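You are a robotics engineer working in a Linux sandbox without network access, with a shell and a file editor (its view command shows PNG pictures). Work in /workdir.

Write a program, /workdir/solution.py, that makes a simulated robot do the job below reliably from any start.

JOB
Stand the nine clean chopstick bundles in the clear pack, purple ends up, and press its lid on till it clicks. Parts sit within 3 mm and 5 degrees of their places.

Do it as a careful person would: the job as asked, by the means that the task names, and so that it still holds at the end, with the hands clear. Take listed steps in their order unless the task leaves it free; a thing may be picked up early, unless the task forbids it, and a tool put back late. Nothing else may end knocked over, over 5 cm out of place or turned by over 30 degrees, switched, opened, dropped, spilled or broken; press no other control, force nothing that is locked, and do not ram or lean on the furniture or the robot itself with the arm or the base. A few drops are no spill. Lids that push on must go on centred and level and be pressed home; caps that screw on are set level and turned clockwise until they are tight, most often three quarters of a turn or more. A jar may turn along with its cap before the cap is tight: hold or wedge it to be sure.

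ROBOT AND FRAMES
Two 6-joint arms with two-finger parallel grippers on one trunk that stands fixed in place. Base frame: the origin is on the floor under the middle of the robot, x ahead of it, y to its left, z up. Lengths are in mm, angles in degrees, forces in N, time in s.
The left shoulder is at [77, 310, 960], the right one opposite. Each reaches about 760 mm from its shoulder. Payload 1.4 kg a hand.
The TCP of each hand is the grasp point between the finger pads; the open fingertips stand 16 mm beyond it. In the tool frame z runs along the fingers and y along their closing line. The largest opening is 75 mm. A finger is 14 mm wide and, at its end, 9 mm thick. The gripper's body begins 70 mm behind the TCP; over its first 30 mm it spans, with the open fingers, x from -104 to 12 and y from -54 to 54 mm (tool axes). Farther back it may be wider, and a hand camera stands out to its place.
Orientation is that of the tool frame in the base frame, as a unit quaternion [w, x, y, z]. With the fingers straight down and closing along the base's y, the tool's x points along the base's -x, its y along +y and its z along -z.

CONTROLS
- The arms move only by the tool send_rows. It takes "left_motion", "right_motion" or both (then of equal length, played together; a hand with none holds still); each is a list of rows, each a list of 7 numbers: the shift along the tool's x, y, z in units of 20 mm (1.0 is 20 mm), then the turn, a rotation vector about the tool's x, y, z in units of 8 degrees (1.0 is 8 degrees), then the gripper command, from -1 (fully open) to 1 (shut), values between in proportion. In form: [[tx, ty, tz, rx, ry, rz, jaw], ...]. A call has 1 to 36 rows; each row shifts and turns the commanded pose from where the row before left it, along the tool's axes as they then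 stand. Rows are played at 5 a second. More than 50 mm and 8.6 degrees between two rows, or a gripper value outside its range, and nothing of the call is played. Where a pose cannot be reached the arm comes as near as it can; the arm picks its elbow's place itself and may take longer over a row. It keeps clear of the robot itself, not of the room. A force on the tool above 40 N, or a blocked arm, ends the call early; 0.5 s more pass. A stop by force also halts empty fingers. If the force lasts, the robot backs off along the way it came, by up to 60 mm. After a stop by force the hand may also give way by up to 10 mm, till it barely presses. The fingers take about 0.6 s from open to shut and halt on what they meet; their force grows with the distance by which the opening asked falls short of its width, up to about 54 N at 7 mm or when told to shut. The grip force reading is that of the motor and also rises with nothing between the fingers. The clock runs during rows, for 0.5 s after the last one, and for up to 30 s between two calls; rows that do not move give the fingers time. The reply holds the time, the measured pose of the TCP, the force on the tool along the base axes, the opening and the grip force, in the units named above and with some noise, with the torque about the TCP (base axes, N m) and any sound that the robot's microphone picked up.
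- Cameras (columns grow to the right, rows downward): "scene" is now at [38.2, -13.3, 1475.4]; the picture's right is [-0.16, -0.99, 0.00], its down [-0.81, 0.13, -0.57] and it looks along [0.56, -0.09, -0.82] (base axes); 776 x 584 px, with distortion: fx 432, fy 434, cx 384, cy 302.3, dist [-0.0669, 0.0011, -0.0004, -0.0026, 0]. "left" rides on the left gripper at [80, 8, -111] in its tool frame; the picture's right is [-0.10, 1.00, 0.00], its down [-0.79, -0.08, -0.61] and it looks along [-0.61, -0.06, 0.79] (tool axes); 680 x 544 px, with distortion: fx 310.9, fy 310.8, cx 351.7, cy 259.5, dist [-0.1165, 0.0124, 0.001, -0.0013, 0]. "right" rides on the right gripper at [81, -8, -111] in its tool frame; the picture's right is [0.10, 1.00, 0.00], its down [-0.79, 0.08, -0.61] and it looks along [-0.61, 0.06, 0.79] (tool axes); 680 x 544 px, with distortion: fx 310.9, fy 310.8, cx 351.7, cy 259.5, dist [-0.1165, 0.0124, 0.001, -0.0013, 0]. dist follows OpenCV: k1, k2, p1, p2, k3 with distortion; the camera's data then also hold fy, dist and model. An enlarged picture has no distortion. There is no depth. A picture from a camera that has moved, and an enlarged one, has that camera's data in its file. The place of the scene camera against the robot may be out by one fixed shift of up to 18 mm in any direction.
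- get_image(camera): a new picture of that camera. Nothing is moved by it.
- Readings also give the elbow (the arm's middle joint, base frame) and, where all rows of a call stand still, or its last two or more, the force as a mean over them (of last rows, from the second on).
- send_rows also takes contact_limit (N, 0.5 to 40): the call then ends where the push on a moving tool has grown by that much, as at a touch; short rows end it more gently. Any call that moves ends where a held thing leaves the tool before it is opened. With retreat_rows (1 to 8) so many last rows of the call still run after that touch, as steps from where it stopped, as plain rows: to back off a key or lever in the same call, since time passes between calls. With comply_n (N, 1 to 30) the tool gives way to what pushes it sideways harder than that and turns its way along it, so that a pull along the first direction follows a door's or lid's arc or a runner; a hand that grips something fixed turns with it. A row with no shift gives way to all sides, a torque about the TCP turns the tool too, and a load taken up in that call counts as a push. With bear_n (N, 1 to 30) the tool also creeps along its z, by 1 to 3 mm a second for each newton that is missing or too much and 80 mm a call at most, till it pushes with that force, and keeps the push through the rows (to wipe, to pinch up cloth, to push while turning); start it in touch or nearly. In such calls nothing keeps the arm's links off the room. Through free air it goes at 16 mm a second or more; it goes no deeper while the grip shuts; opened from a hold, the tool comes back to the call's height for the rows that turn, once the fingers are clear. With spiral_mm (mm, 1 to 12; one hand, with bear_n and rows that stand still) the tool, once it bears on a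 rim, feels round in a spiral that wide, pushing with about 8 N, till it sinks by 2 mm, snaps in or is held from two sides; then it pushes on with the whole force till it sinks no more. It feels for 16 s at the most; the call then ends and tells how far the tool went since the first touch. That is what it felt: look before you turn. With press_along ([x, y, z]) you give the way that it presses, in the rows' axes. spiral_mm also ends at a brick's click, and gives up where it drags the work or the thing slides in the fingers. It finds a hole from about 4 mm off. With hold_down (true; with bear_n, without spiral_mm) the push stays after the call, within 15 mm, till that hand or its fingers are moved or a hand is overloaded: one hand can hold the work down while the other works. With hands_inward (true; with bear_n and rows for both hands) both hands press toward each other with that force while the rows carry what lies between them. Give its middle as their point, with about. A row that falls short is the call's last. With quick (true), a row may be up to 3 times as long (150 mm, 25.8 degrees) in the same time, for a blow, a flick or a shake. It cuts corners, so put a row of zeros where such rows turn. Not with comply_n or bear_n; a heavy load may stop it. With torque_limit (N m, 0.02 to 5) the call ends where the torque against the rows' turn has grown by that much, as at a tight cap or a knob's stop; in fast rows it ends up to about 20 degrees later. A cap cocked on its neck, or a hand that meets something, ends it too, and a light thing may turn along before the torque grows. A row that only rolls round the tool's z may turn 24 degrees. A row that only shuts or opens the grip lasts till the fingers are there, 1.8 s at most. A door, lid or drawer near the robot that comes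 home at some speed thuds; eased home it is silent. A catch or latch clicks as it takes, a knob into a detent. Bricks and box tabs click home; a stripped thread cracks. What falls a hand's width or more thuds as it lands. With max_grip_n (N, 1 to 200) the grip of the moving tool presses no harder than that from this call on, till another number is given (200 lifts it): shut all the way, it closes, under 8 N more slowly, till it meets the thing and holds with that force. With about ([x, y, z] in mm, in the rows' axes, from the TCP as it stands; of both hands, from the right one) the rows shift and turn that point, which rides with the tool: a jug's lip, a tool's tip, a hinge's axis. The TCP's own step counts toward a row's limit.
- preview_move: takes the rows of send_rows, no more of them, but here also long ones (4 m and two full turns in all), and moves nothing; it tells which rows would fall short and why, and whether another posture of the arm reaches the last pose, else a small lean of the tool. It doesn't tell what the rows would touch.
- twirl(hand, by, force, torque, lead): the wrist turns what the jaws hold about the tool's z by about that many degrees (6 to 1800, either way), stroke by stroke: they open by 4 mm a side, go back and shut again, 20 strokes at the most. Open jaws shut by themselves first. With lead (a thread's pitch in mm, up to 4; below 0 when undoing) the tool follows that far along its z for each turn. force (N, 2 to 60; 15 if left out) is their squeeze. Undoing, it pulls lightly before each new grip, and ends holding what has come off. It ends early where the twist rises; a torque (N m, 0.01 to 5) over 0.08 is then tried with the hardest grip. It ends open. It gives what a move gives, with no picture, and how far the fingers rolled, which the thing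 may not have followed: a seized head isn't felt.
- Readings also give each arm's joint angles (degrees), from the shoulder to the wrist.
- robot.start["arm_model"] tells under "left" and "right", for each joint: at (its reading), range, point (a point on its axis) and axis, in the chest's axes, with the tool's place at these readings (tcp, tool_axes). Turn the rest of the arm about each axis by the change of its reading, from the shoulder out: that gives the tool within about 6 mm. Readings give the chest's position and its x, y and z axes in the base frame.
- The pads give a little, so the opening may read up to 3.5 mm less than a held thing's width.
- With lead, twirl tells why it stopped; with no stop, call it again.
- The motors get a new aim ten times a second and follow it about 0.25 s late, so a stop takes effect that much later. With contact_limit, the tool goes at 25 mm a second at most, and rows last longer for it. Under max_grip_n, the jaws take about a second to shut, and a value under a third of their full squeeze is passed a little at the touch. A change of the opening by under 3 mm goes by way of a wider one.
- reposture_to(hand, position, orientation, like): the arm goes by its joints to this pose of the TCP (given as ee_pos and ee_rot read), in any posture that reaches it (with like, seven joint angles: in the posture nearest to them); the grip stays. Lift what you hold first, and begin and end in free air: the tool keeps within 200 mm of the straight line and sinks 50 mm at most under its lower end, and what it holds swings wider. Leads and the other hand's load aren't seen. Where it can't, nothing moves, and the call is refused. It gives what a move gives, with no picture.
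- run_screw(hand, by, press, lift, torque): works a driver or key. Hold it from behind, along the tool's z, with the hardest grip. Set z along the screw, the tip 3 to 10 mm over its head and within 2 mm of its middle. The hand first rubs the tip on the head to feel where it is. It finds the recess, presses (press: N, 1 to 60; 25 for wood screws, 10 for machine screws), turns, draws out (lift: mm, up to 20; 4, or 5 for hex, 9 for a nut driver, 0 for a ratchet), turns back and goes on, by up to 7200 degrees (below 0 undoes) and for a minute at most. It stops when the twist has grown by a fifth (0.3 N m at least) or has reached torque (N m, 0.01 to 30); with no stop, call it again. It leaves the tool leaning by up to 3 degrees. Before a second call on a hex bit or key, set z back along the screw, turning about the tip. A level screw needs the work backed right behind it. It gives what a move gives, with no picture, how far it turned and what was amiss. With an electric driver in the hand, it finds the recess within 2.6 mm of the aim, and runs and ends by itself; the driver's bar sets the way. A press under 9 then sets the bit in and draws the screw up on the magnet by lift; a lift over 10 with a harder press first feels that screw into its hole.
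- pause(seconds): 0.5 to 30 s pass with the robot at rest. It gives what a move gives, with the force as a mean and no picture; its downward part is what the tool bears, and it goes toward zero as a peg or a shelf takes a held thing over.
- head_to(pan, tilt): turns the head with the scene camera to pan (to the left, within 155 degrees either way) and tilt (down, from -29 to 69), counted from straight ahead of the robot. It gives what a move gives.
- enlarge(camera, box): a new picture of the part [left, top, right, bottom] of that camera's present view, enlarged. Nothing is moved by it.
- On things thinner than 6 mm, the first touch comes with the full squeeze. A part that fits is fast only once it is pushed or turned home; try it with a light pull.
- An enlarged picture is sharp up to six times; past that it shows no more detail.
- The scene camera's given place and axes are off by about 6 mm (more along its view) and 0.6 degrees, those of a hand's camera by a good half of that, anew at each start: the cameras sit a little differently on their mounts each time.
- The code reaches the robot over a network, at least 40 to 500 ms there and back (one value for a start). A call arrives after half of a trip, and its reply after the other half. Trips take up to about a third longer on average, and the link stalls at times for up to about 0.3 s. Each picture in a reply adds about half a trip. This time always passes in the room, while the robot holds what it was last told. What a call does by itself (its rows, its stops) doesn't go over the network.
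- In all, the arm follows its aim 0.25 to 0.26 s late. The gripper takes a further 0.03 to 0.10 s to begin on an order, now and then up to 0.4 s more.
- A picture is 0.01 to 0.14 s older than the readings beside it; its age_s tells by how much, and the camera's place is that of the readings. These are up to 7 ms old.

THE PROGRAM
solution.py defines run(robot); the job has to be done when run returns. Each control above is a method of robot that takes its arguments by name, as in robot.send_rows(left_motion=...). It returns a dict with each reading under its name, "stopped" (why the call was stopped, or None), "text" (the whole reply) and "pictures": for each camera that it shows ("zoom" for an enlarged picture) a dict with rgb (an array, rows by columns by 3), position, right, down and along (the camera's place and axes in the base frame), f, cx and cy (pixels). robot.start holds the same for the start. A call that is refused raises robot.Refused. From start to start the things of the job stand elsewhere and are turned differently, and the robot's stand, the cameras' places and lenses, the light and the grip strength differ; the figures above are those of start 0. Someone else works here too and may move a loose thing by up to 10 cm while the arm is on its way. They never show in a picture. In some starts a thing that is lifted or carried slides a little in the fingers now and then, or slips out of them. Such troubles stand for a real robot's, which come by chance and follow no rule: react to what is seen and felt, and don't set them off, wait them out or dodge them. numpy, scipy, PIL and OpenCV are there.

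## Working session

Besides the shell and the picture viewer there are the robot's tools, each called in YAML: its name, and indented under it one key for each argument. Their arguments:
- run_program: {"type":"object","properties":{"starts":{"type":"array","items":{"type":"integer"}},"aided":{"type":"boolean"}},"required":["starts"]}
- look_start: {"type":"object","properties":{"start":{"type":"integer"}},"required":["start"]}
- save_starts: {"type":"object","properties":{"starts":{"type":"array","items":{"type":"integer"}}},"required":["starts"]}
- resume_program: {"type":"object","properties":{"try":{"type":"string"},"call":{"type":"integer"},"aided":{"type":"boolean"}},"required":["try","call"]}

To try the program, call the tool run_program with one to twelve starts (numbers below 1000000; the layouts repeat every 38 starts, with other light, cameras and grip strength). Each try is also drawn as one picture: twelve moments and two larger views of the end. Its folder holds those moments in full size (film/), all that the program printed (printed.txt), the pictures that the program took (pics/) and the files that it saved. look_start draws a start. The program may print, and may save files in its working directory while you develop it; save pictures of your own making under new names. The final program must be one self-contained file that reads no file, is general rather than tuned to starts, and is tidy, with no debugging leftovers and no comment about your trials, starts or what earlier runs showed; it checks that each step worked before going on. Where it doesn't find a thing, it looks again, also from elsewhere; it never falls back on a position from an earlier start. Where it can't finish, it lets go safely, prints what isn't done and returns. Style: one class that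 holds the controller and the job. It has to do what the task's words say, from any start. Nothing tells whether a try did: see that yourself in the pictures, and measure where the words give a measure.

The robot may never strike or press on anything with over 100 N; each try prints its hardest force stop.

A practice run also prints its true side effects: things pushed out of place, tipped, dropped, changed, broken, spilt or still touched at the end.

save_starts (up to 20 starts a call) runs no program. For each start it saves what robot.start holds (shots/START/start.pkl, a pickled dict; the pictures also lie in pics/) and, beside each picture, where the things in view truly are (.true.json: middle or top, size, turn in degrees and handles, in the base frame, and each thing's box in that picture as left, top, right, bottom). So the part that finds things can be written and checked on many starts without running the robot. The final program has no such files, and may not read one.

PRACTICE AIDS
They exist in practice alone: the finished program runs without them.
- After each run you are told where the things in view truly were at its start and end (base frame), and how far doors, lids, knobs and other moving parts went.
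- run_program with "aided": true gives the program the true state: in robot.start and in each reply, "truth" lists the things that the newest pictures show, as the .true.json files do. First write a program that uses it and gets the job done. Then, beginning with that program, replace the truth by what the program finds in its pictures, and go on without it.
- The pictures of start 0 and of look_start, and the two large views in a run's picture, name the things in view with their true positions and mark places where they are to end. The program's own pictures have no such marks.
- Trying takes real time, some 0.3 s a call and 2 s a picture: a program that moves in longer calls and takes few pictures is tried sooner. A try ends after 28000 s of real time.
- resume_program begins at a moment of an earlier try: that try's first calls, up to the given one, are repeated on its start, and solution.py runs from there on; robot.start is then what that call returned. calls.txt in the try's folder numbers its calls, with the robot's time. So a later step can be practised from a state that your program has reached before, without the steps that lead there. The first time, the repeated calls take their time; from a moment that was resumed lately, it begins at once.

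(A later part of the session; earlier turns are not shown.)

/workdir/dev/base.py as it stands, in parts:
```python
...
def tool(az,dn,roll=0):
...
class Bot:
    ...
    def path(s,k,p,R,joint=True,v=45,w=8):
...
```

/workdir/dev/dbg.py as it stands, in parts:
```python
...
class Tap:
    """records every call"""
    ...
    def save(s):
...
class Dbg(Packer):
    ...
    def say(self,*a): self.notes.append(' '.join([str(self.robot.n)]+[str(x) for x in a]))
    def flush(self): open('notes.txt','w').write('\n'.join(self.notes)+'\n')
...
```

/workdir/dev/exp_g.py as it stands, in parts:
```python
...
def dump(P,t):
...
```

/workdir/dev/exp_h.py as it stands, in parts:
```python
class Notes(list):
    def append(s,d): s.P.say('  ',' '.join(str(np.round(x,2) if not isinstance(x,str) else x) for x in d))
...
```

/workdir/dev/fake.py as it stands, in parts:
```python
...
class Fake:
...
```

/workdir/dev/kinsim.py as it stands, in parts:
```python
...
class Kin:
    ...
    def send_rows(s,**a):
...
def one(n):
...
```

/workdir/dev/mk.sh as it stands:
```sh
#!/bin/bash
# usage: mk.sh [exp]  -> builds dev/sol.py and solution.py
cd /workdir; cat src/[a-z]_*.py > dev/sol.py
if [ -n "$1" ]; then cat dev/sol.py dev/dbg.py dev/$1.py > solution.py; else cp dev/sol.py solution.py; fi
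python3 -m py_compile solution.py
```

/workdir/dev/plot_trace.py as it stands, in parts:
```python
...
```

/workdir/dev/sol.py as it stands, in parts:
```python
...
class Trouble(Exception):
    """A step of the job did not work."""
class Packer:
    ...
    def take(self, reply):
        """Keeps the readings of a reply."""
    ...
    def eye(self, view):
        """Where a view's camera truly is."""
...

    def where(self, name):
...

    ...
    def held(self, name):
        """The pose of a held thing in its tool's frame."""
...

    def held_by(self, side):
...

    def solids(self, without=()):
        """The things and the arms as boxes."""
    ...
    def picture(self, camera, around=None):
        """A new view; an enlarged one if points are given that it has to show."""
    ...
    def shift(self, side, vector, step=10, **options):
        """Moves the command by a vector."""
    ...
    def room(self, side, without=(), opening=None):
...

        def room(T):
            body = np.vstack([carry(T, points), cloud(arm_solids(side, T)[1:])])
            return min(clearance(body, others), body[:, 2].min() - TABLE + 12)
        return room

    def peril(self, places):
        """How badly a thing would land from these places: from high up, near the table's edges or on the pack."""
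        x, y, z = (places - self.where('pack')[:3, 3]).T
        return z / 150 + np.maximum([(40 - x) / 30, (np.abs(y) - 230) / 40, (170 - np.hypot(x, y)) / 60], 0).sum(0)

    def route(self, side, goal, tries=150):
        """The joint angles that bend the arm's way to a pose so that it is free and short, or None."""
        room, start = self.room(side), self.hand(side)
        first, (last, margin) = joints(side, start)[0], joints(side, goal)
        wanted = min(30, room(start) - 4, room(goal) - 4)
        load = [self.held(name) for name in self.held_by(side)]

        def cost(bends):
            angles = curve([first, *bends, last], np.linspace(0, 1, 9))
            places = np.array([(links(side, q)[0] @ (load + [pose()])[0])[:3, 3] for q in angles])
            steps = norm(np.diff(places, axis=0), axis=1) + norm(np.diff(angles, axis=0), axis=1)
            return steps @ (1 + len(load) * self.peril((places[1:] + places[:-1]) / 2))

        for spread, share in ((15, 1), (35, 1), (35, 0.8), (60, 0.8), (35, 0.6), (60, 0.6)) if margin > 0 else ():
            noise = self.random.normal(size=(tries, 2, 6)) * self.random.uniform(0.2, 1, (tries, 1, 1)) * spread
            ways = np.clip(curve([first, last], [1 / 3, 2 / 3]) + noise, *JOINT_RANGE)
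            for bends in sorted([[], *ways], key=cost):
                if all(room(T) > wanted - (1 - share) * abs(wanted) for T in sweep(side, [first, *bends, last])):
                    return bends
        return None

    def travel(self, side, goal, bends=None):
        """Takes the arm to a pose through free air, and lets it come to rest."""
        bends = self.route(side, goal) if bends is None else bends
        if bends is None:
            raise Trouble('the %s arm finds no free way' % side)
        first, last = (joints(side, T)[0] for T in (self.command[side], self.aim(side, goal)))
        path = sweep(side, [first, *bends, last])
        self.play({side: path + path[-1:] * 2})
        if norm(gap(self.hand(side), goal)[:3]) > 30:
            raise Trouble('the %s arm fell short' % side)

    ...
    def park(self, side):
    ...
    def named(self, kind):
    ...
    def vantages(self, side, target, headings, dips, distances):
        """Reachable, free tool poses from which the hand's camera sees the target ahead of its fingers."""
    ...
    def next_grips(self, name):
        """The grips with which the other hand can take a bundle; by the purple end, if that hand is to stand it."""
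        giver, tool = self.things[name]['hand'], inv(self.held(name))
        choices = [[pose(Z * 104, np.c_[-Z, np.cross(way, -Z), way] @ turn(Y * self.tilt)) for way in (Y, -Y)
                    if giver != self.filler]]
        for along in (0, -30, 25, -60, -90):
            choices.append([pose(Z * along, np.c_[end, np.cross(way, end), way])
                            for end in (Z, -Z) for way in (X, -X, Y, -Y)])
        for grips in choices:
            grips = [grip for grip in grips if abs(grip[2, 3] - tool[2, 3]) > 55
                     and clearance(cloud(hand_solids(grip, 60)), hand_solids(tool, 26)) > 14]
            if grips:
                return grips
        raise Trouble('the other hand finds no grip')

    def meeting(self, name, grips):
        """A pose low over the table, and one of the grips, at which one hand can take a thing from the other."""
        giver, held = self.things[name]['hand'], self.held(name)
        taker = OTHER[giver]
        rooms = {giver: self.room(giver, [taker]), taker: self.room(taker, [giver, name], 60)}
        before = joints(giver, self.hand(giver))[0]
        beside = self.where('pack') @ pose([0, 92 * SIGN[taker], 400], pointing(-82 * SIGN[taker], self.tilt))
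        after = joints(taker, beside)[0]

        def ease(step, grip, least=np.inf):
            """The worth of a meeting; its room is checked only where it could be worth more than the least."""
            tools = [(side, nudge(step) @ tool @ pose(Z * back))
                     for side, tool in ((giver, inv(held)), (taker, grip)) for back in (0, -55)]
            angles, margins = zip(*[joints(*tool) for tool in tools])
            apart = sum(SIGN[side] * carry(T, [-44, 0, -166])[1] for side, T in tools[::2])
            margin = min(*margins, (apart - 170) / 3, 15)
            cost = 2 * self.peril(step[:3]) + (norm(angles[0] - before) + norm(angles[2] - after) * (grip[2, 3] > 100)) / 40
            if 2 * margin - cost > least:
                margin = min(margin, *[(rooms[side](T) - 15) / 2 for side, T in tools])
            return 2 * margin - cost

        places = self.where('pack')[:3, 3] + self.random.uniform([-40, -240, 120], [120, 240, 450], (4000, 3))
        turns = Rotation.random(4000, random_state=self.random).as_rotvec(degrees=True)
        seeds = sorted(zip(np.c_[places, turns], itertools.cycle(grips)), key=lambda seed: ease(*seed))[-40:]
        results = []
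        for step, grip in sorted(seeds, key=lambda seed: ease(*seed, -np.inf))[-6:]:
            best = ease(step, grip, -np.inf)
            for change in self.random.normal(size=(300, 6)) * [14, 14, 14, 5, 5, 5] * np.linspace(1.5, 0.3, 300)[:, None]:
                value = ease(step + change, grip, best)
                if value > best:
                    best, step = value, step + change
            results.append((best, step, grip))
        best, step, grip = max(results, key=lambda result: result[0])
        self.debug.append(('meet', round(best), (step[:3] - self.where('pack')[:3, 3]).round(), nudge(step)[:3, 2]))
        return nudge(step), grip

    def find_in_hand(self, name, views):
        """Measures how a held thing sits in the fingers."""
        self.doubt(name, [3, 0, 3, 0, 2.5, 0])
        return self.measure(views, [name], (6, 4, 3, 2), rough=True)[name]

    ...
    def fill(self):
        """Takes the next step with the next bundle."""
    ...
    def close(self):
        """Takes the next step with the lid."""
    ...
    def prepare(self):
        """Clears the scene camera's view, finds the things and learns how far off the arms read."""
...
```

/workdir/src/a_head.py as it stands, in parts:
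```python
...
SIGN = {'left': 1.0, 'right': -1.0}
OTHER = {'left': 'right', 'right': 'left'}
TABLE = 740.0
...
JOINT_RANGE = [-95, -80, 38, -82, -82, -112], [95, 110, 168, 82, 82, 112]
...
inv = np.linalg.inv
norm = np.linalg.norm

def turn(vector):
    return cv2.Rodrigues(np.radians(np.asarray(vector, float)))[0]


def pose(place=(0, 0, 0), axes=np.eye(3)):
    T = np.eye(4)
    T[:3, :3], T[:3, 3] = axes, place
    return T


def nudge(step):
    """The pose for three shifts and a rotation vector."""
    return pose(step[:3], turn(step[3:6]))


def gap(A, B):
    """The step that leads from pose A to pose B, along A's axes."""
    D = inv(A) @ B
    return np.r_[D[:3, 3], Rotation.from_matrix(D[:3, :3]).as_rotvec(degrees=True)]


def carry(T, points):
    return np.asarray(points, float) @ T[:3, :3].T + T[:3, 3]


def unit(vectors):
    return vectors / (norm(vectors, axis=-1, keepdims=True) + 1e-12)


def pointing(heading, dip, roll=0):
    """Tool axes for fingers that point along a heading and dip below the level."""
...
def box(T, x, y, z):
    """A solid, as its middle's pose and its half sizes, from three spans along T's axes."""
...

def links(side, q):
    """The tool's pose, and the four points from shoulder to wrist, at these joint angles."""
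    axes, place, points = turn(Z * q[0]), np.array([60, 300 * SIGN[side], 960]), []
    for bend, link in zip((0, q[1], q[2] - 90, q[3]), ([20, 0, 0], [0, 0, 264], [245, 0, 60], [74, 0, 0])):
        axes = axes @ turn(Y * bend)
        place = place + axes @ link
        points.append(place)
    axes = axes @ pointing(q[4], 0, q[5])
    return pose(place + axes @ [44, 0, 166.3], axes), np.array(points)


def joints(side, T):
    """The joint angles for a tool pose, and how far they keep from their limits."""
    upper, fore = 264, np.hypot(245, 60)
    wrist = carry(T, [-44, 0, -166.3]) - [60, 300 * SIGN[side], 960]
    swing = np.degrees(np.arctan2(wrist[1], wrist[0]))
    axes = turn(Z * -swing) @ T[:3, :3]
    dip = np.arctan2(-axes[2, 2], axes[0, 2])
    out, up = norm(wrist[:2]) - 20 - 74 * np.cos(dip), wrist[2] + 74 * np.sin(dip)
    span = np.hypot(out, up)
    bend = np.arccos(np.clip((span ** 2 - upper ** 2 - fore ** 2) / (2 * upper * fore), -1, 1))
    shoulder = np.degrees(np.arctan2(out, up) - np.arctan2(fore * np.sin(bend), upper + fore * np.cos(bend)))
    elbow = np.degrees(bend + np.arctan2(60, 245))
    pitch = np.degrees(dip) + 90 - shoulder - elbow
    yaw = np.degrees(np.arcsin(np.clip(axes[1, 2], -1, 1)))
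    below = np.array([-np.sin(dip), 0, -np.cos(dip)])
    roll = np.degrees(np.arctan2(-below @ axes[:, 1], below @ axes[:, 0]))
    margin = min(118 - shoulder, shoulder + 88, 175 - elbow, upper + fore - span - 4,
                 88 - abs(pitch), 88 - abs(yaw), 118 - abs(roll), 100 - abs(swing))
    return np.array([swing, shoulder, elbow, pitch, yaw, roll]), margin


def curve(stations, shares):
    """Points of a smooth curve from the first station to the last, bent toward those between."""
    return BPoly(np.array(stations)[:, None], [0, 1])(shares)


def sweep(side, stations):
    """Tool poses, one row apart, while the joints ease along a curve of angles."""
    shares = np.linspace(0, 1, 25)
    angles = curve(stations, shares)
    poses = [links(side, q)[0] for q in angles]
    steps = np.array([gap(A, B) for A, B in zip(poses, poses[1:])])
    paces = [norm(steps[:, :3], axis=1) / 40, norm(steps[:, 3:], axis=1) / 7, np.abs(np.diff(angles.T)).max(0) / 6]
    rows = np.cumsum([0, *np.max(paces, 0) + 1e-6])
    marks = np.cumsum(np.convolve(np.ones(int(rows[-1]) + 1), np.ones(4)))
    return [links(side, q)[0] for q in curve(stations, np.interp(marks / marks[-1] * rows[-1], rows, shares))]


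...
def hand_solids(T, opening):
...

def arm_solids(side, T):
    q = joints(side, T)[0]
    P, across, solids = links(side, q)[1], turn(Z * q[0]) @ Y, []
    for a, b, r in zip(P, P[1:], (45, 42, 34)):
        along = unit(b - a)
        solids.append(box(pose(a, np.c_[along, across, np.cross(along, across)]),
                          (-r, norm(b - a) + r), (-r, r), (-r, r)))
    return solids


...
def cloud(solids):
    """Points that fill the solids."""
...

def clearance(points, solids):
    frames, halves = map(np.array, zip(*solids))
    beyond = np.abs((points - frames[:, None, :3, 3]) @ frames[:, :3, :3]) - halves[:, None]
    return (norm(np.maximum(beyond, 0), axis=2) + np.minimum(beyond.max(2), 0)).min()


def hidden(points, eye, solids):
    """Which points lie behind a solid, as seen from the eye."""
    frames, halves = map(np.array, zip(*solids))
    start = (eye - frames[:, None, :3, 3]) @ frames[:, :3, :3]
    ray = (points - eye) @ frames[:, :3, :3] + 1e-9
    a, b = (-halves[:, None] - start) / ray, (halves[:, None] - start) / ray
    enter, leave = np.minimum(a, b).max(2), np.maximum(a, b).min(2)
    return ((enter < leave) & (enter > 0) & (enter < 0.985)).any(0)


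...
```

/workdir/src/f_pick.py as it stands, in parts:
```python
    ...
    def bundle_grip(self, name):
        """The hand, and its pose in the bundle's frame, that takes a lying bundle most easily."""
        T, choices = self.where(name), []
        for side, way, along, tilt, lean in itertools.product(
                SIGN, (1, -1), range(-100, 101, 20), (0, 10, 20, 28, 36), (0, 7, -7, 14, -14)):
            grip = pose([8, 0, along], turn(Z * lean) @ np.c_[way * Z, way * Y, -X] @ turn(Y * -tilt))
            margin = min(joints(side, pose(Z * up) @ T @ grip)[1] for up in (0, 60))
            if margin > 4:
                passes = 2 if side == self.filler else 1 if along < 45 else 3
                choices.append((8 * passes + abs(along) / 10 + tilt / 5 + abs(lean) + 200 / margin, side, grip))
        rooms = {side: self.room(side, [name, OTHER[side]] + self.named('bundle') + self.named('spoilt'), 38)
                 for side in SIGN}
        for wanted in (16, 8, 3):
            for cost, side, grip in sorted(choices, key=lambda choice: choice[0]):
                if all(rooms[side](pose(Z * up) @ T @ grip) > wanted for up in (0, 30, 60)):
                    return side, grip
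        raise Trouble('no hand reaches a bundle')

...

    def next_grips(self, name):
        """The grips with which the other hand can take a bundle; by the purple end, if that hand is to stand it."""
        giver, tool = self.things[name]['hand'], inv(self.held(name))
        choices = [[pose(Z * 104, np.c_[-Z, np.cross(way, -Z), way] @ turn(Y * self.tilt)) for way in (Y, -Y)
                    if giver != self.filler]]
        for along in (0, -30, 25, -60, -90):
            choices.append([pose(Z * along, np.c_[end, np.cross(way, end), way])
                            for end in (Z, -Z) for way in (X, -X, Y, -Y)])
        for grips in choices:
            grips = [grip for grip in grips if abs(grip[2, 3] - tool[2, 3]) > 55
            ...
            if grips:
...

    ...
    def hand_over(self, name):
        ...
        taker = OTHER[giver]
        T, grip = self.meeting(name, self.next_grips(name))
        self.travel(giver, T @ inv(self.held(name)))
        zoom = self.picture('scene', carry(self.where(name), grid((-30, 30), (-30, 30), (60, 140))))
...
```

View /workdir/pics/m.png

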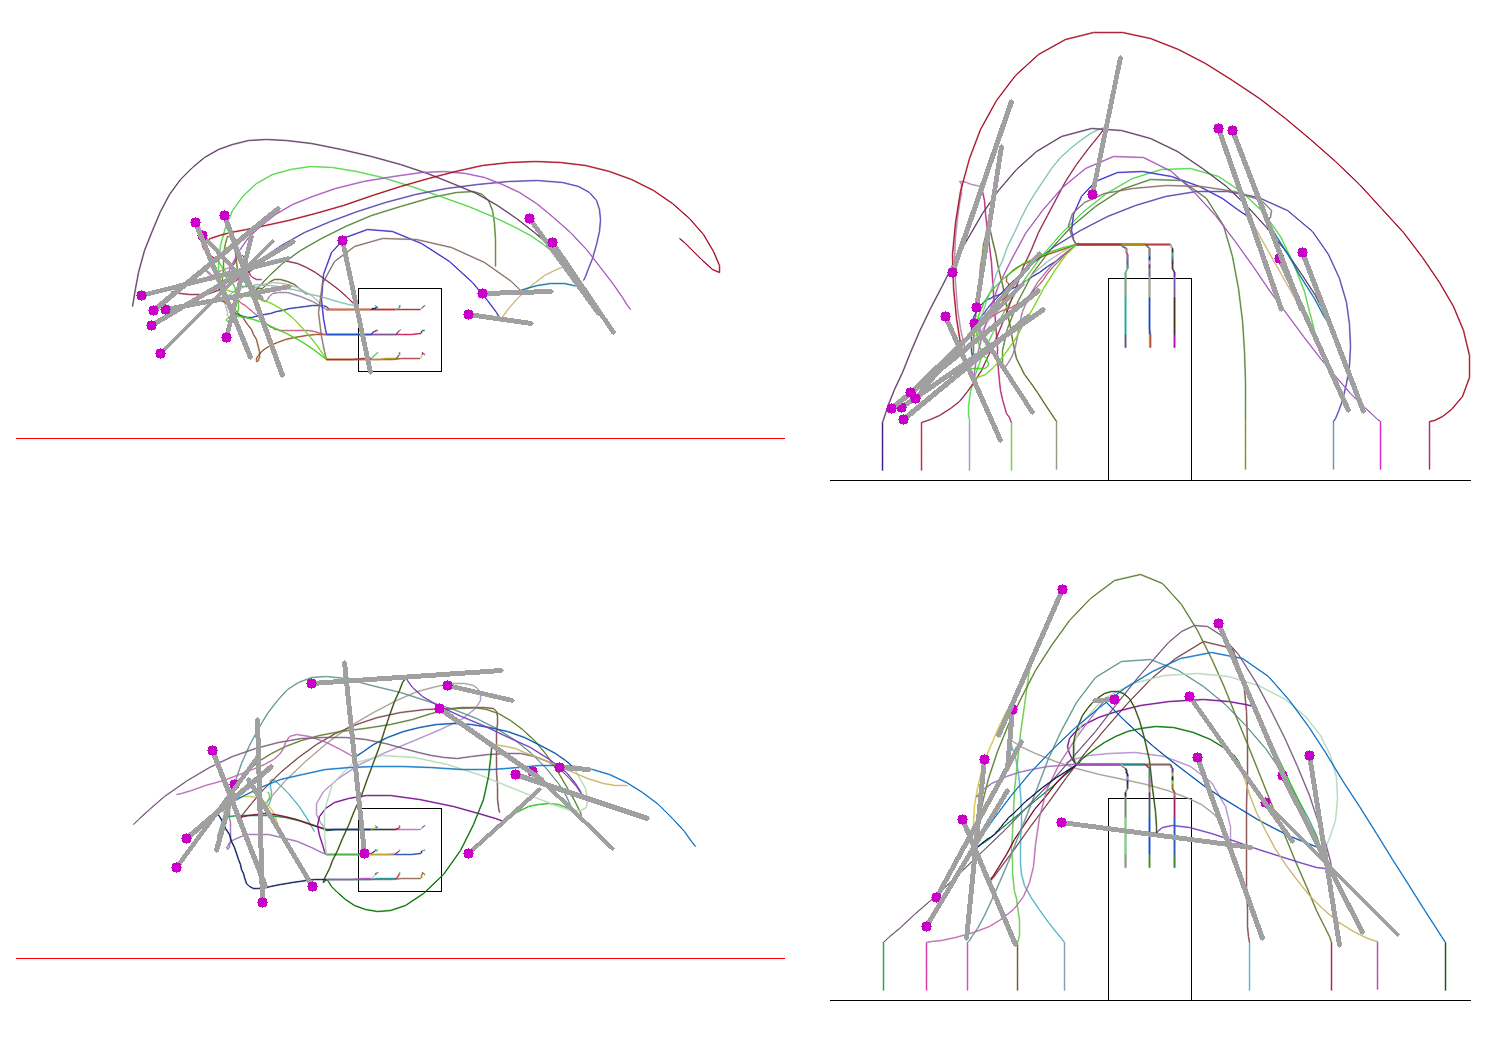

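```bash
cd /workdir; python3 - <<'E'
p='src/a_head.py'; s=open(p).read()
def swap(s,a,b,new): i=s.index(a); j=s.index(b,i); return s[:i]+new+s[j:]
s=swap(s,"def turn(","def gap(",'''def turn(vector):
    """The matrix of a rotation vector, or of each of many."""
    if np.ndim(vector) == 1:
        return cv2.Rodrigues(np.radians(np.asarray(vector, float)))[0]
    return Rotation.from_rotvec(vector, degrees=True).as_matrix()


def pose(place=(0, 0, 0), axes=np.eye(3)):
    T = np.zeros(max(np.shape(place)[:-1], np.shape(axes)[:-2]) + (4, 4))
    T[..., :3, :3], T[..., :3, 3], T[..., 3, 3] = axes, place, 1
    return T


def nudge(step):
    """The pose for three shifts and a rotation vector."""
    step = np.asarray(step)
    return pose(step[..., :3], turn(step[..., 3:]))


''')
s=swap(s,"def gap(","def carry(",'''def gap(A, B):
    """The step that leads from pose A to pose B, along A's axes."""
    D = inv(A) @ B
    return np.concatenate([D[..., :3, 3], Rotation.from_matrix(D[..., :3, :3]).as_rotvec(degrees=True)], -1)


''')
s=swap(s,"def carry(","def unit(",'''def carry(T, points):
    return (np.insert(np.asarray(points, float), 3, 1, -1) @ np.swapaxes(T, -1, -2))[..., :3]


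''')
s=swap(s,"def links(","def curve(",'''def links(side, q):
    """The tool's pose, and the four points from shoulder to wrist, at these joint angles."""
    swing, shoulder, elbow, pitch, yaw, roll = np.transpose(q)[..., None]
    axes, place, points = turn(Z * swing), np.array([60, 300 * SIGN[side], 960]), []
    for bend, link in zip((0, shoulder, elbow - 90, pitch), ([20, 0, 0], [0, 0, 264], [245, 0, 60], [74, 0, 0])):
        axes = axes @ turn(Y * bend)
        place = place + axes @ link
        points.append(place)
    axes = axes @ turn(Z * yaw) @ turn(Y * 90) @ turn(Z * roll)
    return pose(place + axes @ [44, 0, 166.3], axes), np.stack(points, -2)


def joints(side, T):
    """The joint angles for a tool pose, and how far they keep from their limits."""
    upper, fore = 264, np.hypot(245, 60)
    x, y, z = (carry(T, [-44, 0, -166.3]) - [60, 300 * SIGN[side], 960]).T
    swing = np.degrees(np.arctan2(y, x))
    ahead, aside, above = np.moveaxis(turn(Z * -swing[..., None]) @ T[..., :3, :3], (-2, -1), (0, 1))
    dip = np.arctan2(-above[2], ahead[2])
    out, up = np.hypot(x, y) - 20 - 74 * np.cos(dip), z + 74 * np.sin(dip)
    span = np.hypot(out, up)
    bend = np.arccos(np.clip((span ** 2 - upper ** 2 - fore ** 2) / (2 * upper * fore), -1, 1))
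    shoulder = np.degrees(np.arctan2(out, up) - np.arctan2(fore * np.sin(bend), upper + fore * np.cos(bend)))
    elbow = np.degrees(bend + np.arctan2(60, 245))
    pitch = np.degrees(dip) + 90 - shoulder - elbow
    yaw = np.degrees(np.arcsin(np.clip(aside[2], -1, 1)))
    below = -ahead * np.sin(dip) - above * np.cos(dip)
    roll = np.degrees(np.arctan2(-below[1], below[0]))
    margin = np.min([118 - shoulder, shoulder + 88, 175 - elbow, upper + fore - span - 4,
                     88 - abs(pitch), 88 - abs(yaw), 118 - abs(roll), 100 - abs(swing)], 0)
    return np.transpose([swing, shoulder, elbow, pitch, yaw, roll]), margin


''')
s=s.replace('''    poses = [links(side, q)[0] for q in angles]
    steps = np.array([gap(A, B) for A, B in zip(poses, poses[1:])])
''','''    poses = links(side, angles)[0]
    steps = gap(poses[:-1], poses[1:])
''').replace("    return [links(side, q)[0] for q in curve(stations, np.interp(marks / marks[-1] * rows[-1], rows, shares))]","    return list(links(side, curve(stations, np.interp(marks / marks[-1] * rows[-1], rows, shares)))[0])")
s=swap(s,"def clearance(","def hidden(",'''def clearance(points, solids):
    """How far each point is from the nearest solid; below zero inside one."""
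    frames, halves = (np.array(part, np.float32) for part in zip(*solids))
    local = inv(frames)[:, :3] @ np.float32(np.insert(np.reshape(points, (-1, 3)), 3, 1, 1).T)
    beyond = np.abs(local) - halves[..., None]
    distances = np.sqrt(np.square(np.maximum(beyond, 0)).sum(1)) + np.minimum(beyond.max(1), 0)
    return distances.min(0).reshape(np.shape(points)[:-1])


''')
s=s.replace("def arm_solids(",'''def bones(side, T):
    """Points down the middle of an arm from its elbow to its fingers, which keep within 50 mm of them."""
    points = links(side, joints(side, T)[0])[1]
    forearm = np.moveaxis(np.linspace(points[..., 1, :], points[..., 2, :], 7), 0, -2)
    hand = [[-44, 0, -166], [-75, 0, -90], [-15, 0, -90], [65, 0, -111], [-15, 0, -25]]
    return np.concatenate([forearm, points[..., 2:, :].mean(-2, keepdims=True), carry(T, hand)], -2)


def arm_solids(''')
open(p,'w').write(s)

p='src/d_move.py'; s=open(p).read()
s=swap(s,"        def room(T):","    def peril",'''        def room(T):
            body = carry(T, points)
            return min(clearance(body, others).min(), clearance(bones(side, T)[:9], others).min() - 50,
                       body[:, 2].min() - TABLE + 12)
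        return room

''')
s=s.replace("x, y, z = (places - self.where('pack')[:3, 3]).T","x, y, z = np.moveaxis(places - self.where('pack')[:3, 3], -1, 0)")
s=swap(s,"    def route(","    def travel",'''    def route(self, side, goal, tries=300):
        """The joint angles that bend the arm's way to a pose so that it is free and short, or None."""
        room, start = self.room(side), self.hand(side)
        first, (last, margin) = joints(side, start)[0], joints(side, goal)
        wanted = min(30, room(start) - 4, room(goal) - 4)
        load = [self.held(name) for name in self.held_by(side)]
        for spread, slack in ((20, 0), (40, 0), (40, 0.2), (60, 0.2), (40, 0.4), (60, 0.4)) if margin > 0 else ():
            ways = np.repeat(np.linspace(first, last, 4)[:, None], tries, 1)
            noise = self.random.normal(size=(2, tries, 6)) * np.linspace(0, spread, tries)[:, None]
            ways[1:3] = np.clip(ways[1:3] + noise, *JOINT_RANGE)
            angles = curve(ways, np.linspace(0, 1, 9))
            tools = links(side, angles.reshape(-1, 6))[0].reshape(9, tries, 4, 4)
            places = (tools @ (load + [pose()])[0])[..., :3, 3]
            steps = norm(np.diff(places, axis=0), axis=2) + norm(np.diff(angles, axis=0), axis=2)
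            costs = np.sum(steps * (1 + len(load) * self.peril((places[1:] + places[:-1]) / 2)), 0)
            for way in ways.swapaxes(0, 1)[costs.argsort()]:
                if all(room(T) > wanted - slack * abs(wanted) for T in self.random.permutation(sweep(side, way))):
                    return way[1:3]
        return None

''')
open(p,'w').write(s)

p='src/f_pick.py'; s=open(p).read()
s=s.replace("clearance(cloud(hand_solids(grip, 60)), hand_solids(tool, 26)) > 14","clearance(cloud(hand_solids(grip, 60)), hand_solids(tool, 26)).min() > 14")
s=swap(s,"    def meeting","    def find_in_hand",'''    def meeting(self, name, grips):
        """A pose low over the table, and one of the grips, at which one hand can take a thing from the other."""
        giver, pack = self.things[name]['hand'], self.where('pack')
        taker, here = OTHER[giver], self.where(name)
        others = self.solids(without=[name, *SIGN]) + [box(pose(), (0, 999), (-999, 999), (0, TABLE + 30))]
        beside = pack @ pose([0, 92 * SIGN[self.filler], 400], pointing(-82 * SIGN[self.filler], self.tilt))
        postures = {giver: joints(giver, self.hand(giver))[0], taker: joints(taker, beside)[0]}

        def worth(T, grip):
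            tools = {giver: T @ inv(self.held(name)), taker: T @ grip}
            margins = [joints(side, tool @ pose(Z * back))[1] for side, tool in tools.items() for back in (0, -55)]
            left, right = (bones(side, tools[side]) for side in SIGN)
            margins += [(left[:, 8, 1] - right[:, 8, 1] - 170) / 3,
                        (norm(left[:, :9, None] - right[:, None, :9], axis=3).min((1, 2)) - 120) / 3,
                        (clearance(np.hstack([left, right]), others).min(1) - 60) / 2,
                        (clearance(carry(T, np.linspace(Z * -120, Z * 120, 7)), others).min(1) - 35) / 2]
            way = norm(T[:, :3, 3] - here[:3, 3], axis=1) + norm(T[:, :3, 3] - beside[:3, 3] + Z * 105, axis=1)
            for side in {giver, self.filler}:
                way += norm(joints(side, tools[side])[0] - postures[side], axis=1) * 2
            return np.minimum(np.min(margins, 0), 15) - self.peril(T[:, :3, 3]) - way / 100

        results = []
        for grip in grips:
            places = pack[:3, 3] + self.random.uniform([-40, -240, 120], [120, 240, 450], (2000, 3))
            poses = pose(places, Rotation.random(2000, random_state=self.random).as_matrix())
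            for spread in np.linspace(1.5, 0.2, 12):
                best = poses[worth(poses, grip).argsort()[-8:]]
                changes = nudge(self.random.normal(size=(160, 6)) * [18, 18, 18, 7, 7, 7] * spread)
                poses = np.vstack([best, np.repeat(best, 20, 0) @ changes])
            results.append((worth(best, grip)[-1], best[-1], grip))
        value, T, grip = max(results, key=lambda result: result[0])
        self.debug.append(('meet', round(value), (T[:3, 3] - pack[:3, 3]).round(), T[:3, 2]))
        return T, grip

''')
open(p,'w').write(s)
E
dev/mk.sh exp_h; cd dev; export OMP_NUM_THREADS=1 OPENBLAS_NUM_THREADS=1; python3 - <<'E'
import sys; sys.path.insert(0,'.')
import sol as S, numpy as np, importlib.util, glob
src=''.join(open(f).read() for f in ['src_021/a_head.py']); O={}; exec(src,O)
r=np.random.default_rng(0); q=r.uniform(*S.JOINT_RANGE,(50,6))
T,P=S.links('left',q); Q,m=S.joints('left',T)
print(max(np.abs(O['links']('left',x)[0]-t).max() for x,t in zip(q,T)), max(np.abs(O['joints']('left',t)[0]-x).max() for x,t in zip(Q,T)),max(abs(O['joints']('left',t)[1]-x) for x,t in zip(m,T)), np.abs(S.joints('left',T[3])[0]-Q[3]).max(), S.bones('left',T).shape,S.bones('left',T[0]).shape)
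E
time python3 kinsim.py 0 3; python3 plot_trace.py 0 3
```

```text
4.547473508864641e-13 8.526512829121202e-14 5.684341886080802e-14 0.0 (50, 13, 3) (13, 3)
3 (485, 0) left 8  l0++ l80++ r-59+ l0++ r40+ l59++ l-19++ r-59+ r0+ low 5 rows 2524 303 34s way 8.9 risk 27.2 [8, 9, 2, 6, 7, 9, 1, 4, -1, 6, 8, 6, 4, 3]
0 (435, -50) left 8  l40++ r-40+ l19++ l0++ r0+ l0++ l0++ r0+ r39+ low 5 rows 2527 304 38s way 9.3 risk 28.3 [4, 6, 7, 2, 8, 9, 2, 4, 5, 6, 8, 3, 5, 3]
real	0m38.946s
user	1m11.319s
sys	0m1.463s
```

View /workdir/pics/m.png

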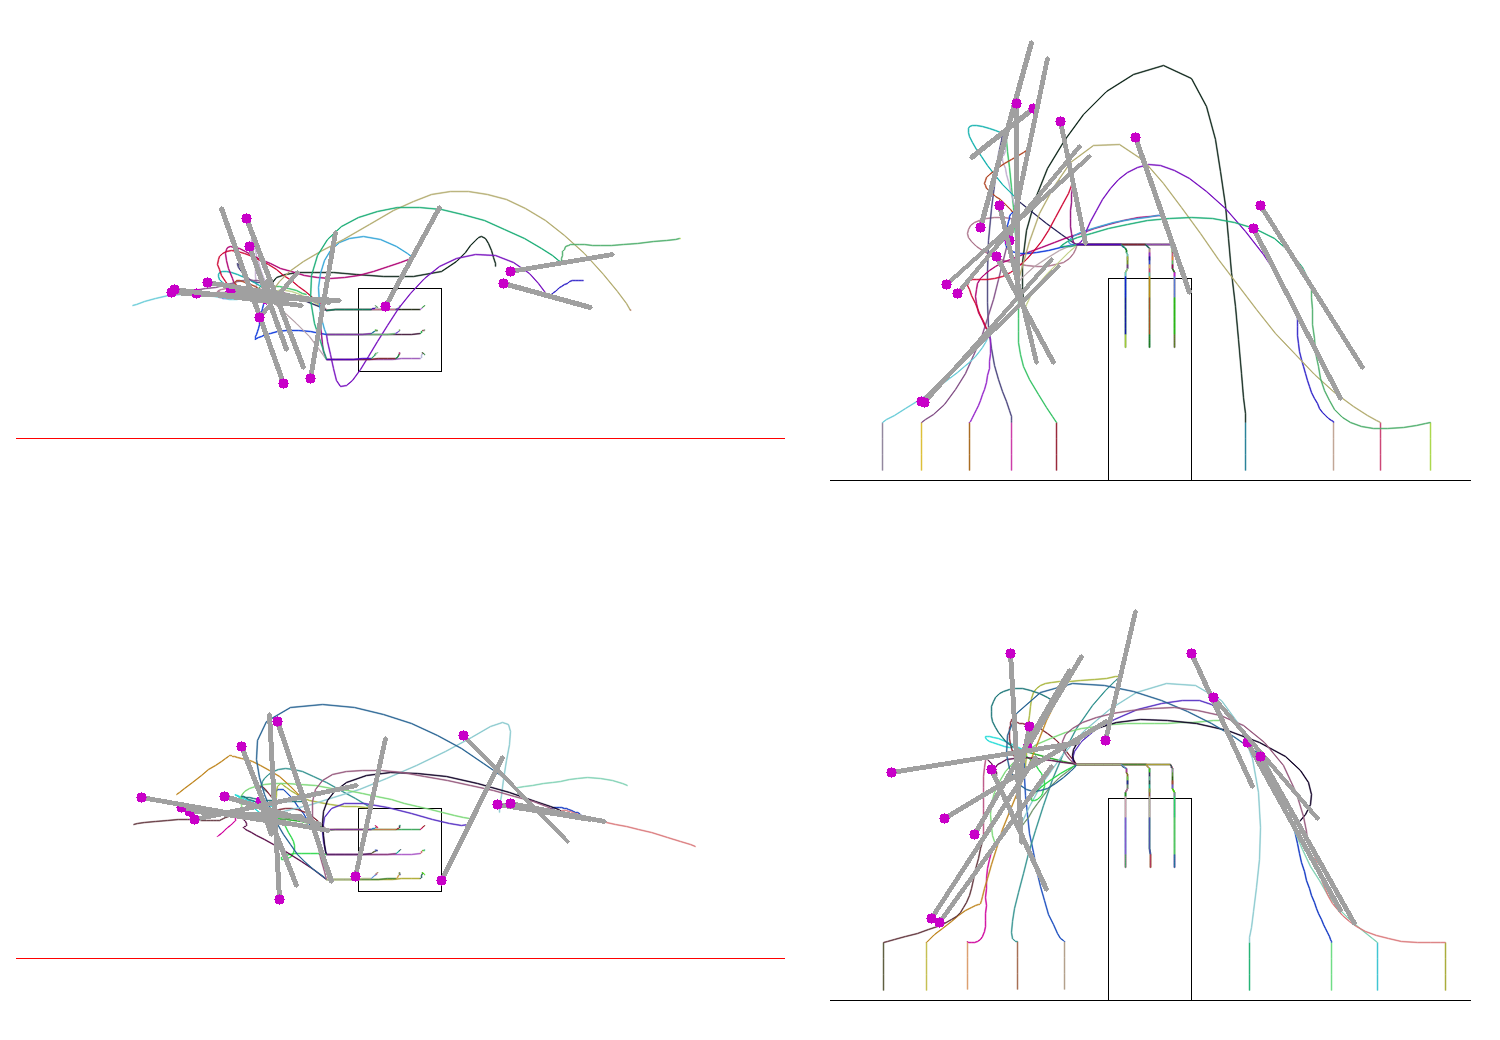

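```bash
cd /workdir/dev; export OMP_NUM_THREADS=1 OPENBLAS_NUM_THREADS=1; python3 kinsim.py $(seq 0 37) > /tmp/kin38.txt 2>&1 &
cd /workdir/dev; python3 - <<'E'
import pickle,glob,numpy as np
for f in sorted(glob.glob('../runs/0[12]*/log.pkl'))[-14:]:
    try: st,log=pickle.load(open(f,'rb'))
    except Exception as e: continue
    w=[r[s+'_gripper_width'] for n,k,r in log if n=='send_rows' for s in ('left','right') if s+'_motion' in k and k[s+'_motion'][-1][6]>0.99]
    w=np.array(w); t=w[(w<8)]; b=w[(w>8)&(w<40)]
    print(f.split('/')[2],'tab',np.percentile(t,[0,10,50,100]).round(1) if len(t) else '', 'bundle',np.percentile(b,[0,5,50,95,100]).round(1) if len(b) else '')
st,log=pickle.load(open('../runs/021_start53/log.pkl','rb'))
print([t for t in log[3][2]['truth'] if 'bundle' in str(t)][:2] if isinstance(log[3][2]['truth'],list) else str(log[3][2]['truth'])[:900])
E
```

```text
016_start0 tab  bundle 
017_start4 tab [2.6 2.6 2.6 2.6] bundle 
018_start4 tab [3.1 3.1 3.1 3.3] bundle 
019_start4 tab [3.1 3.1 3.1 3.1] bundle 
020_start4 tab [2.9 3.1 3.1 3.7] bundle 
021_start39 tab  bundle [23.6 23.6 23.9 25.1 25.4]
021_start43 tab [2.7 2.8 3.1 4.2] bundle [23.6 23.7 24.  25.2 25.5]
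021_start46 tab  bundle [23.7 23.7 24.  25.2 25.3]
021_start49 tab [2.6 2.6 2.6 3.2] bundle [23.5 23.5 23.9 25.1 25.2]
021_start53 tab [0.1 0.1 0.1 0.1] bundle [23.9 23.9 23.9 25.1 25.1]
021_start57 tab [0.2 0.2 0.2 3.6] bundle [23.7 23.7 23.9 25.1 25.2]
021_start62 tab [0. 0. 0. 0.] bundle [23.6 23.6 23.9 25.  25.3]
021_start66 tab  bundle [23.7 23.7 23.9 24.9 25.3]
022_start39 tab  bundle 
[{'name': 'chopstick bundle', 'centre': [456.0, 10.0, 752.0], 'size': [26.0, 25.0, 240.0], 'yaw': -95.0, 'tilt': 90, 'foot_top_z': [740.0, 765.0]}, {'name': 'chopstick bundle', 'centre': [485.0, 67.0, 752.0], 'size': [26.0, 25.0, 240.0], 'yaw': -90.0, 'tilt': 90, 'foot_top_z': [740.0, 765.0]}]
```

```bash
cd /workdir; cat > dev/exp_m.py <<'E'

import copy
class Notes(list):
    def append(s,d): s.P.say('  ',' '.join(str(np.round(x,2) if not isinstance(x,str) else x) for x in d))
class Dropped(Exception): pass
class Dropper(Dbg):
    left=None
    def play(s,paths,**k):
        for side,path in paths.items():
            for name in s.held_by(side):
                if s.left is None or s.jaw[side]<0.9: continue
                c=np.array([(T@s.held(name))[:3,3] for T in [s.command[side]]+list(path)]); d=np.cumsum(norm(np.diff(c,axis=0),axis=1))
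                if d[-1]>s.left:
                    i=int(np.searchsorted(d,s.left)); rows=[]
                    for j,T in enumerate(path[:i+3]):
                        rows.append([*map(float,gap(s.command[side],T)/([20]*3+[8]*3)),1. if j<i else -0.3]); s.command[side]=T
                    for f in range(0,len(rows),36): s.take(s.robot.send_rows(**{side+'_motion':rows[f:f+36]}))
                    s.jaw[side]=-0.3; s.left=None; s.say('DROP',name,c[i]-s.where('pack')[:3,3],(path[i]@s.held(name))[:3,2]); del s.things[name]
                    s.command[side]=s.read[side]; s.grip(side,50); s.shift(side,Z*50); raise Dropped
                s.left-=d[-1]
        super().play(paths,**k)
    def keep(s,v): 
        return dict({k:v[k] for k in ('camera','pose','focal','centre','dist','n')},jpg=cv2.imencode('.jpg',v['rgb'],[1,97])[1],truth=s.robot.truth,eye=s.eye(v),
                    P=copy.deepcopy({k:getattr(s,k) for k in ('state','cover','slot','things','read','opening','lens','filler','tilt')}))
    def look(s):
        for side in SIGN: s.park(side)
        s.whole=s.picture('scene'); out=[s.keep(s.whole)]; truth=s.robot.truth; pack=s.where('pack')
        for y in (-290,0,290): out.append(s.keep(s.picture('scene',carry(pack,[[-170,y-190,0],[290,y+190,0]]))))
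        for side in SIGN:
            target=carry(pack,[30,150*SIGN[side],30])
            for headings,dips in (((-15,-30),(65,55,45)),((-70,-55),(50,40))):
                for T in itertools.islice(s.vantages(side,target,np.multiply(headings,SIGN[side]),dips,(340,300)),1):
                    s.travel(side,T); out.append(s.keep(s.picture(side)))
            s.park(side)
        return out,truth
def run(robot):
    t=Tap(robot); P=Dropper(t); P.debug=Notes(); P.debug.P=P; data=[]; rng=np.random.default_rng(int(abs(robot.start['left_ee_pos'][0])*10))
    try:
        P.prepare(); first=rng.choice([0,0,1,3,5])
        while len(P.named('standing'))<first: P.fill()
        for k in range(5):
            P.left=rng.uniform(80,850) if k<4 else rng.uniform(60,500)
            try:
                while True: P.fill() if k<4 else P.close()
            except Dropped: pass
            except Trouble as e:
                print('T',k,e)
                for side in SIGN:
                    for name in P.held_by(side): del P.things[name]
                    P.grip(side,50); P.shift(side,Z*40)
            out,truth=P.look(); data.append(out)
            B=[x for x in truth if x['name']=='chopstick bundle']; high=[x for x in B if x['centre'][2]>756 and x.get('tilt',0)>10]
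            for name in P.named('bundle'):
                c=P.where(name)[:3,3]
                if min(norm(c-x['centre']) for x in B)>7 or any(norm((c-x['centre'])[:2])<130 for x in high): P.things[name]['kind']='spoilt'
    except Trouble as e: print('TROUBLE',e)
    finally: P.flush(); pickle.dump(data,open('drops.pkl','wb')); t.save()
E
dev/mk.sh exp_m; sleep 420; cat /tmp/kin38.txt | cut -c1-200
```

```text
0 (435, -50) left 8  l40++ r-40+ l19++ l0++ r0+ l0++ l0++ r0+ r39+ low 5 rows 2527 304 36s way 9.3 risk 28.3 [4, 6, 7, 2, 8, 9, 2, 4, 5, 6, 8, 3, 5, 3]
1 (385.0, -150) left 8  r0+++ r-20+ r40+ l0++ r0+ l0++ r0+ l0++ r20+ low 3 rows 2531 305 40s way 8.5 risk 24.2 [9, 10, 10, 7, 6, 9, 6, 4, 4, 6, 5, 8, 5, 3]
3 (485, 0) left 8  l0++ l80++ r-59+ l0++ r40+ l59++ l-19++ r-59+ r0+ low 5 rows 2524 303 29s way 8.9 risk 27.2 [8, 9, 2, 6, 7, 9, 1, 4, -1, 6, 8, 6, 4, 3]
2 (435, 0) left 8  l-39++++++ r0+ l40++ l-40++++ r20+ l0++ r0+ l0++ r0+ low 5 rows 2946 345 42s way 8.9 risk 26.6 [8, 8, 12, 10, 12, 11, 7, 4, 6, 4, 8, 7, 9, 4, 4, 7, 5, 8, 1, 3]
4 (435, 50) right 8  r-60++ l0+ l39+ r0++ r-79++ l0+ l0+ r0++ l0+ low 5 rows 2406 296 24s way 8.7 risk 25.5 [4, 8, 5, 4, 4, 6, 2, 8, 6, 4, 4, 6, 4]
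5 (435.0, -100) left 8  r0+++ r0+ l19++ l0++ l0++ r20+ r0+ l0++ r20+ low 4 rows 2592 310 45s way 8.9 risk 26.1 [9, 10, 10, 7, 5, 6, 9, 4, 5, 6, 4, 5, 8, 4, 3]
6 (385, 50) right 8  r79++ l0+ l0+ r0++ l0+ r-40++ l0+ r40++ l0+ low 5 rows 2486 297 39s way 8.9 risk 26.1 [9, 6, 5, 5, 3, 6, 6, 2, 5, 4, 2, 6, 5]
7 (485, 50) right 8  r-100++ l40+ l40+ r60++ l-59+ r-40++ l20+ r80++ l-40+ low 5 rows 2393 298 28s way 8.2 risk 24.5 [10, 8, 4, 5, 2, 8, 5, 2, 6, 4, 3, 6, 4]
8 (335.0, -100) left 8  l80++ r0+ l0++ l0++ r0+ l0++ r0+ l0++ r0+ low 2 rows 2568 306 36s way 9.2 risk 28.3 [5, 9, 8, 5, 6, 9, 5, 4, 4, 5, 5, 8, 6, 3]
9 (485, 50) right 8  r20++ l0+ l100+++ r39++ l-20+ r-19++ l20+ r39++ l-40+ low 5 rows 2631 312 40s way 9.8 risk 31.5 [10, 2, 5, 7, 5, 4, 2, 6, 6, 9, 7, 4, 2, 6, 5]
10 (435, -50) left 8  r0+++ r-40+ l39++ l0++ r99+++ l0++ r-40+ l0++ r40+ low 5 rows 2752 326 37s way 9.2 risk 27.0 [9, 10, 10, 7, 4, 6, 9, 3, 6, 4, 3, 4, 6, 5, 8, 2, 3]
11 (435, -50) left 8  r0+++ r0+ l0++ l0++ r0+ l0++ r-19+ l0++ r0+ low 5 rows 2553 310 31s way 8.8 risk 27.8 [10, 10, 10, 7, 2, 8, 9, -1, 4, 1, 6, 5, 8, 3, 3]
12 (385.0, -150) left 8  r-100+ l99++ r59+++ l0++ r0+ l0++ r-20+ l0++ r0+ low 4 rows 2611 311 33s way 8.4 risk 25.2 [6, 10, 8, 4, 4, 6, 9, 5, 4, 4, 6, 5, 8, 5, 2]
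13 (485, -100) left 5  r20+++ r0+ l80++ l-40++++ r39+ l60++ l-39++ r-100+ r40+ low 5 rows 2715 325 33s way 9.0 risk 26.2 [9, 10, 10, 7, 3, 8, 3, 8, 8, 8, 4, 4, 6, -2, 6, 5, 3]
14 (435.0, -150) left 5  r59+++ r-20+ l60++ l0++ r0+ l20++ r0+ l0++ r20+ low 3 rows 2656 311 30s way 9.3 risk 28.6 [0, 7, 5, 7, 3, 5, 9, 3, 4, 2, 6, 5, 8, 4, 3]
15 (435, -100) left 8  r0+ l40++ r-40+ l0++ r0+ l0++ r0+ l0++ r0+ low 5 rows 2438 296 31s way 9.0 risk 26.6 [5, 2, 6, 7, 9, 4, 4, 4, 6, 5, 9, 1, 3]
16 (335, -50) left 8  l0++ r20+++ l0++ l0++ r0+ l0++ r0+ l0++ r0+ low 5 rows 2701 319 46s way 9.2 risk 28.1 [4, 6, 5, 12, 11, 5, 6, 10, 4, 4, 4, 6, 6, 8, 4, 3]
17 (485, 0) left 8  l99++ r0+ l60++ l-40++ r40+ l19++ r-40+ l-20++ r39+ low 5 rows 2460 303 36s way 8.7 risk 25.8 [10, 4, 7, 2, 9, 1, 6, 4, 3, 6, 5, 8, 6, 3]
18 (435, -100) left 8  l100++ r0+ l40++ l0++ r0+ l0++ r0+ l0++ r39+ low 5 rows 2470 303 48s way 9.4 risk 26.9 [10, 7, 8, 2, 8, 9, 3, 4, 5, 6, 5, 9, 4, 3]
19 (385.0, -50) left 8  l60++ l0++ r0+ l0++ r0+ l0++ r0+ l0++ r0+ low 3 rows 2587 304 46s way 8.9 risk 25.7 [2, 5, 5, 6, 7, 9, 5, 4, 2, 6, 5, 8, 4, 4]
20 (435.0, -100) left 8  r-20+++ l20++ r0+ l0++ r80+++ l0++ r0+ l-20++ r0+ low 4 rows 2781 324 53s way 8.4 risk 25.1 [9, 11, 10, 3, 6, 7, 9, 4, 0, 5, 6, 1, 6, 5, 8, 7, 3]
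21 (485, -100) left 5  r0+++ l80++ r-40+ l-80++ r39+ l19++ r-60+ l0++ r40+ low 5 rows 2576 311 53s way 9.3 risk 29.7 [10, 10, 11, 2, 6, 7, 1, 6, 4, 9, 3, 5, 8, 0, 3]
23 (385.0, 50) right 8  r20++ l60+++ l0+ r0++ r0++ l0+ l0+ r0++ l0+ low 3 rows 2630 312 36s way 9.3 risk 27.8 [10, 4, 0, 7, 3, 5, 4, 6, 9, 3, 6, 4, 5, 6, 5]
22 (435, -50) left 8  l-99++ r39+++++ l0++ l0++ r0+ l0++ r0+ l0++ r0+ low 5 rows 2820 333 46s way 8.8 risk 26.7 [8, 10, 4, 12, 10, 12, 11, 4, 6, 9, 3, 4, 3, 6, 5, 8, 1, 4]
24 (435, -100) left 8  l60++ r-20+ l40++ l0++ r39+ l0++ r0+ l0++ r40+ low 5 rows 2483 304 37s way 8.6 risk 25.6 [2, 8, 7, 5, 6, 9, 4, 4, 2, 8, 5, 8, 4, 3]
25 (435.0, -150) left 5  r0+ r0+ r40+ l-40++++ r0+ l19++ r-40+ l0++ r79+++ low 4 rows 2727 317 36s way 9.3 risk 26.5 [5, 8, 6, 2, 7, 7, 8, 4, 4, 6, 5, 8, 2, -2, 8, 5]
26 (485, -100) left 5  r20+++ r-40+ l100++ l-60++ r99+++ l19++ r-59+ l-20++ r20+ low 5 rows 2736 325 42s way 9.5 risk 29.9 [9, 10, 10, 7, 10, 1, 3, 5, 6, 4, 2, 4, 6, 5, 8, 0, 3]
27 (335.0, -50) left 8  r-40+++ l-59++ l0++ l0++ r0+ l0++ r0+ l0++ r0+ low 3 rows 2813 321 49s way 8.4 risk 24.8 [7, 9, 6, 6, 4, 5, 6, 9, 5, 4, 4, 6, 6, 8, 6, 4]
28 (385.0, -150) left 8  r0+++ r40+++++ r39+ l0++ r0+ l0++ r0+ l0++ r79+++ low 4 rows 3028 348 49s way 8.6 risk 26.5 [10, 10, 10, 5, 10, 8, 4, 7, 5, 9, 6, 3, 4, 6, 4, 6, 6, -2, 9, 5]
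29 (485, -100) left 5  r19+++ r0+ l80++ l-40++ r40+ l40++ r-39+ l-20++ r100+++ low 5 rows 2745 324 40s way 10.0 risk 30.7 [9, 10, 11, 7, 3, 6, 0, 5, 3, 0, 7, 5, 8, 1, 4, 6, 3]
30 (435, -100) left 8  l59++ r0+ l40++ l-39++++ r20+ l0++ r0+ l0++ r0+ low 5 rows 2654 319 29s way 9.2 risk 26.3 [2, 8, 8, 0, 6, 4, 9, 9, 8, 4, 3, 6, 5, 8, 3, 4]
31 (435.0, 0) left 8  l0++ r0+ l0++ l0++ l0++ r0+ l0++ r0+ r0+ low 3 rows 2498 303 29s way 9.4 risk 28.0 [8, 9, 8, 4, 6, 9, 1, 3, 6, 4, 8, 1, 5, 3]
```

```bash
cd /workdir; python3 - <<'E'
def swap(s,a,b,new): i=s.index(a); j=s.index(b,i); return s[:i]+new+s[j:]
p='src/f_pick.py'; s=open(p).read()
s=swap(s,"    def next_grips","    def meeting",'''    def next_grips(self, tool, passes):
        """The other hand's grips that lead, in so many passes, to a grip on the purple end for standing the bundle."""
        if passes == 1:
            grips = [pose(Z * 104, np.c_[-Z, np.cross(way, -Z), way] @ turn(Y * self.tilt)) for way in (Y, -Y)]
        else:
            grips = [pose(Z * along, np.c_[end, np.cross(way, end), way])
                     for along in (0, -30, 25, -60, -90) for end in (Z, -Z) for way in (X, -X, Y, -Y)]
        for grip in grips:
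            if (abs(grip[2, 3] - tool[2, 3]) > 55
                    and clearance(cloud(hand_solids(grip, 60)), hand_solids(tool, 26)).min() > 14
                    and (passes == 1 or next(self.next_grips(grip, passes - 1), None) is not None)):
                yield grip

    def passes(self, side, tool):
        """How often a bundle in this grip has to change hands."""
        return 2 if side == self.filler else 1 if list(self.next_grips(tool, 1)) else 3

''')
s=s.replace('''                passes = 2 if side == self.filler else 1 if along < 45 else 3
                choices.append((8 * passes +''','''                choices.append((8 * self.passes(side, grip) +''')
s=s.replace('''        T, grip = self.meeting(name, self.next_grips(name))
''','''        tool = inv(self.held(name))
        grips = list(itertools.islice(self.next_grips(tool, self.passes(giver, tool)), 8))
        if not grips:
            raise Trouble('the other hand finds no grip')
        T, grip = self.meeting(name, grips)
''').replace("self.travel(giver, T @ inv(self.held(name)))","self.travel(giver, T @ tool)")
open(p,'w').write(s)
E
wait; dev/mk.sh exp_m; cd dev; export OMP_NUM_THREADS=1 OPENBLAS_NUM_THREADS=1; pkill -f kinsim; python3 kinsim.py 2 22 28 13 1 20 | cut -c1-200
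```

```text
2 (435, 0) left 8  l-39++ r0+ l40++ l-39++ r20+ l0++ r0+ l0++ r0+ low 5 rows 2554 304 36s way 9.2 risk 28.6 [7, 7, 8, 10, 7, 1, 5, 2, 4, 7, 5, 8, 6, 3]
22 (435, -50) left 8  l-99++ r39+++ l0++ l0++ r0+ l0++ r0+ l0++ r0+ low 5 rows 2654 318 43s way 8.6 risk 25.1 [8, 9, 4, 12, 11, 5, 6, 9, 1, 4, 3, 6, 5, 8, 6, 4]
28 (385.0, -150) left 8  r40+ r39+ r39+ l0++ r0+ l0++ r0+ l0++ r79+++ low 4 rows 2499 303 46s way 8.7 risk 24.5 [7, 8, 6, 9, 5, 3, 5, 6, 5, 9, 6, 4, 8, 7]
13 (485, -100) left 5  l0++ r0+ l80++ l-40++ r40+ l59++ l-40++ r-99+ r40+ low 5 rows 2478 306 39s way 9.4 risk 29.1 [10, 5, 8, 10, 4, 0, 5, 4, 9, 1, 2, 5, 5, 3]
20 (435.0, -100) left 8  l-20++ l19++ r0+ l0++ r80+++ l0++ r0+ l-19++ r0+ low 4 rows 2620 317 42s way 9.0 risk 26.6 [10, 7, 10, 6, 7, 9, 4, 6, 7, 7, 4, 6, 5, 8, 7, 3]
1 (385.0, -150) left 8  r0+ r-19+ r40+ l0++ r0+ l0++ r0+ l0++ r20+ low 3 rows 2371 291 47s way 8.5 risk 24.1 [5, 7, 6, 9, 7, 4, 4, 6, 5, 8, 5, 2]
```

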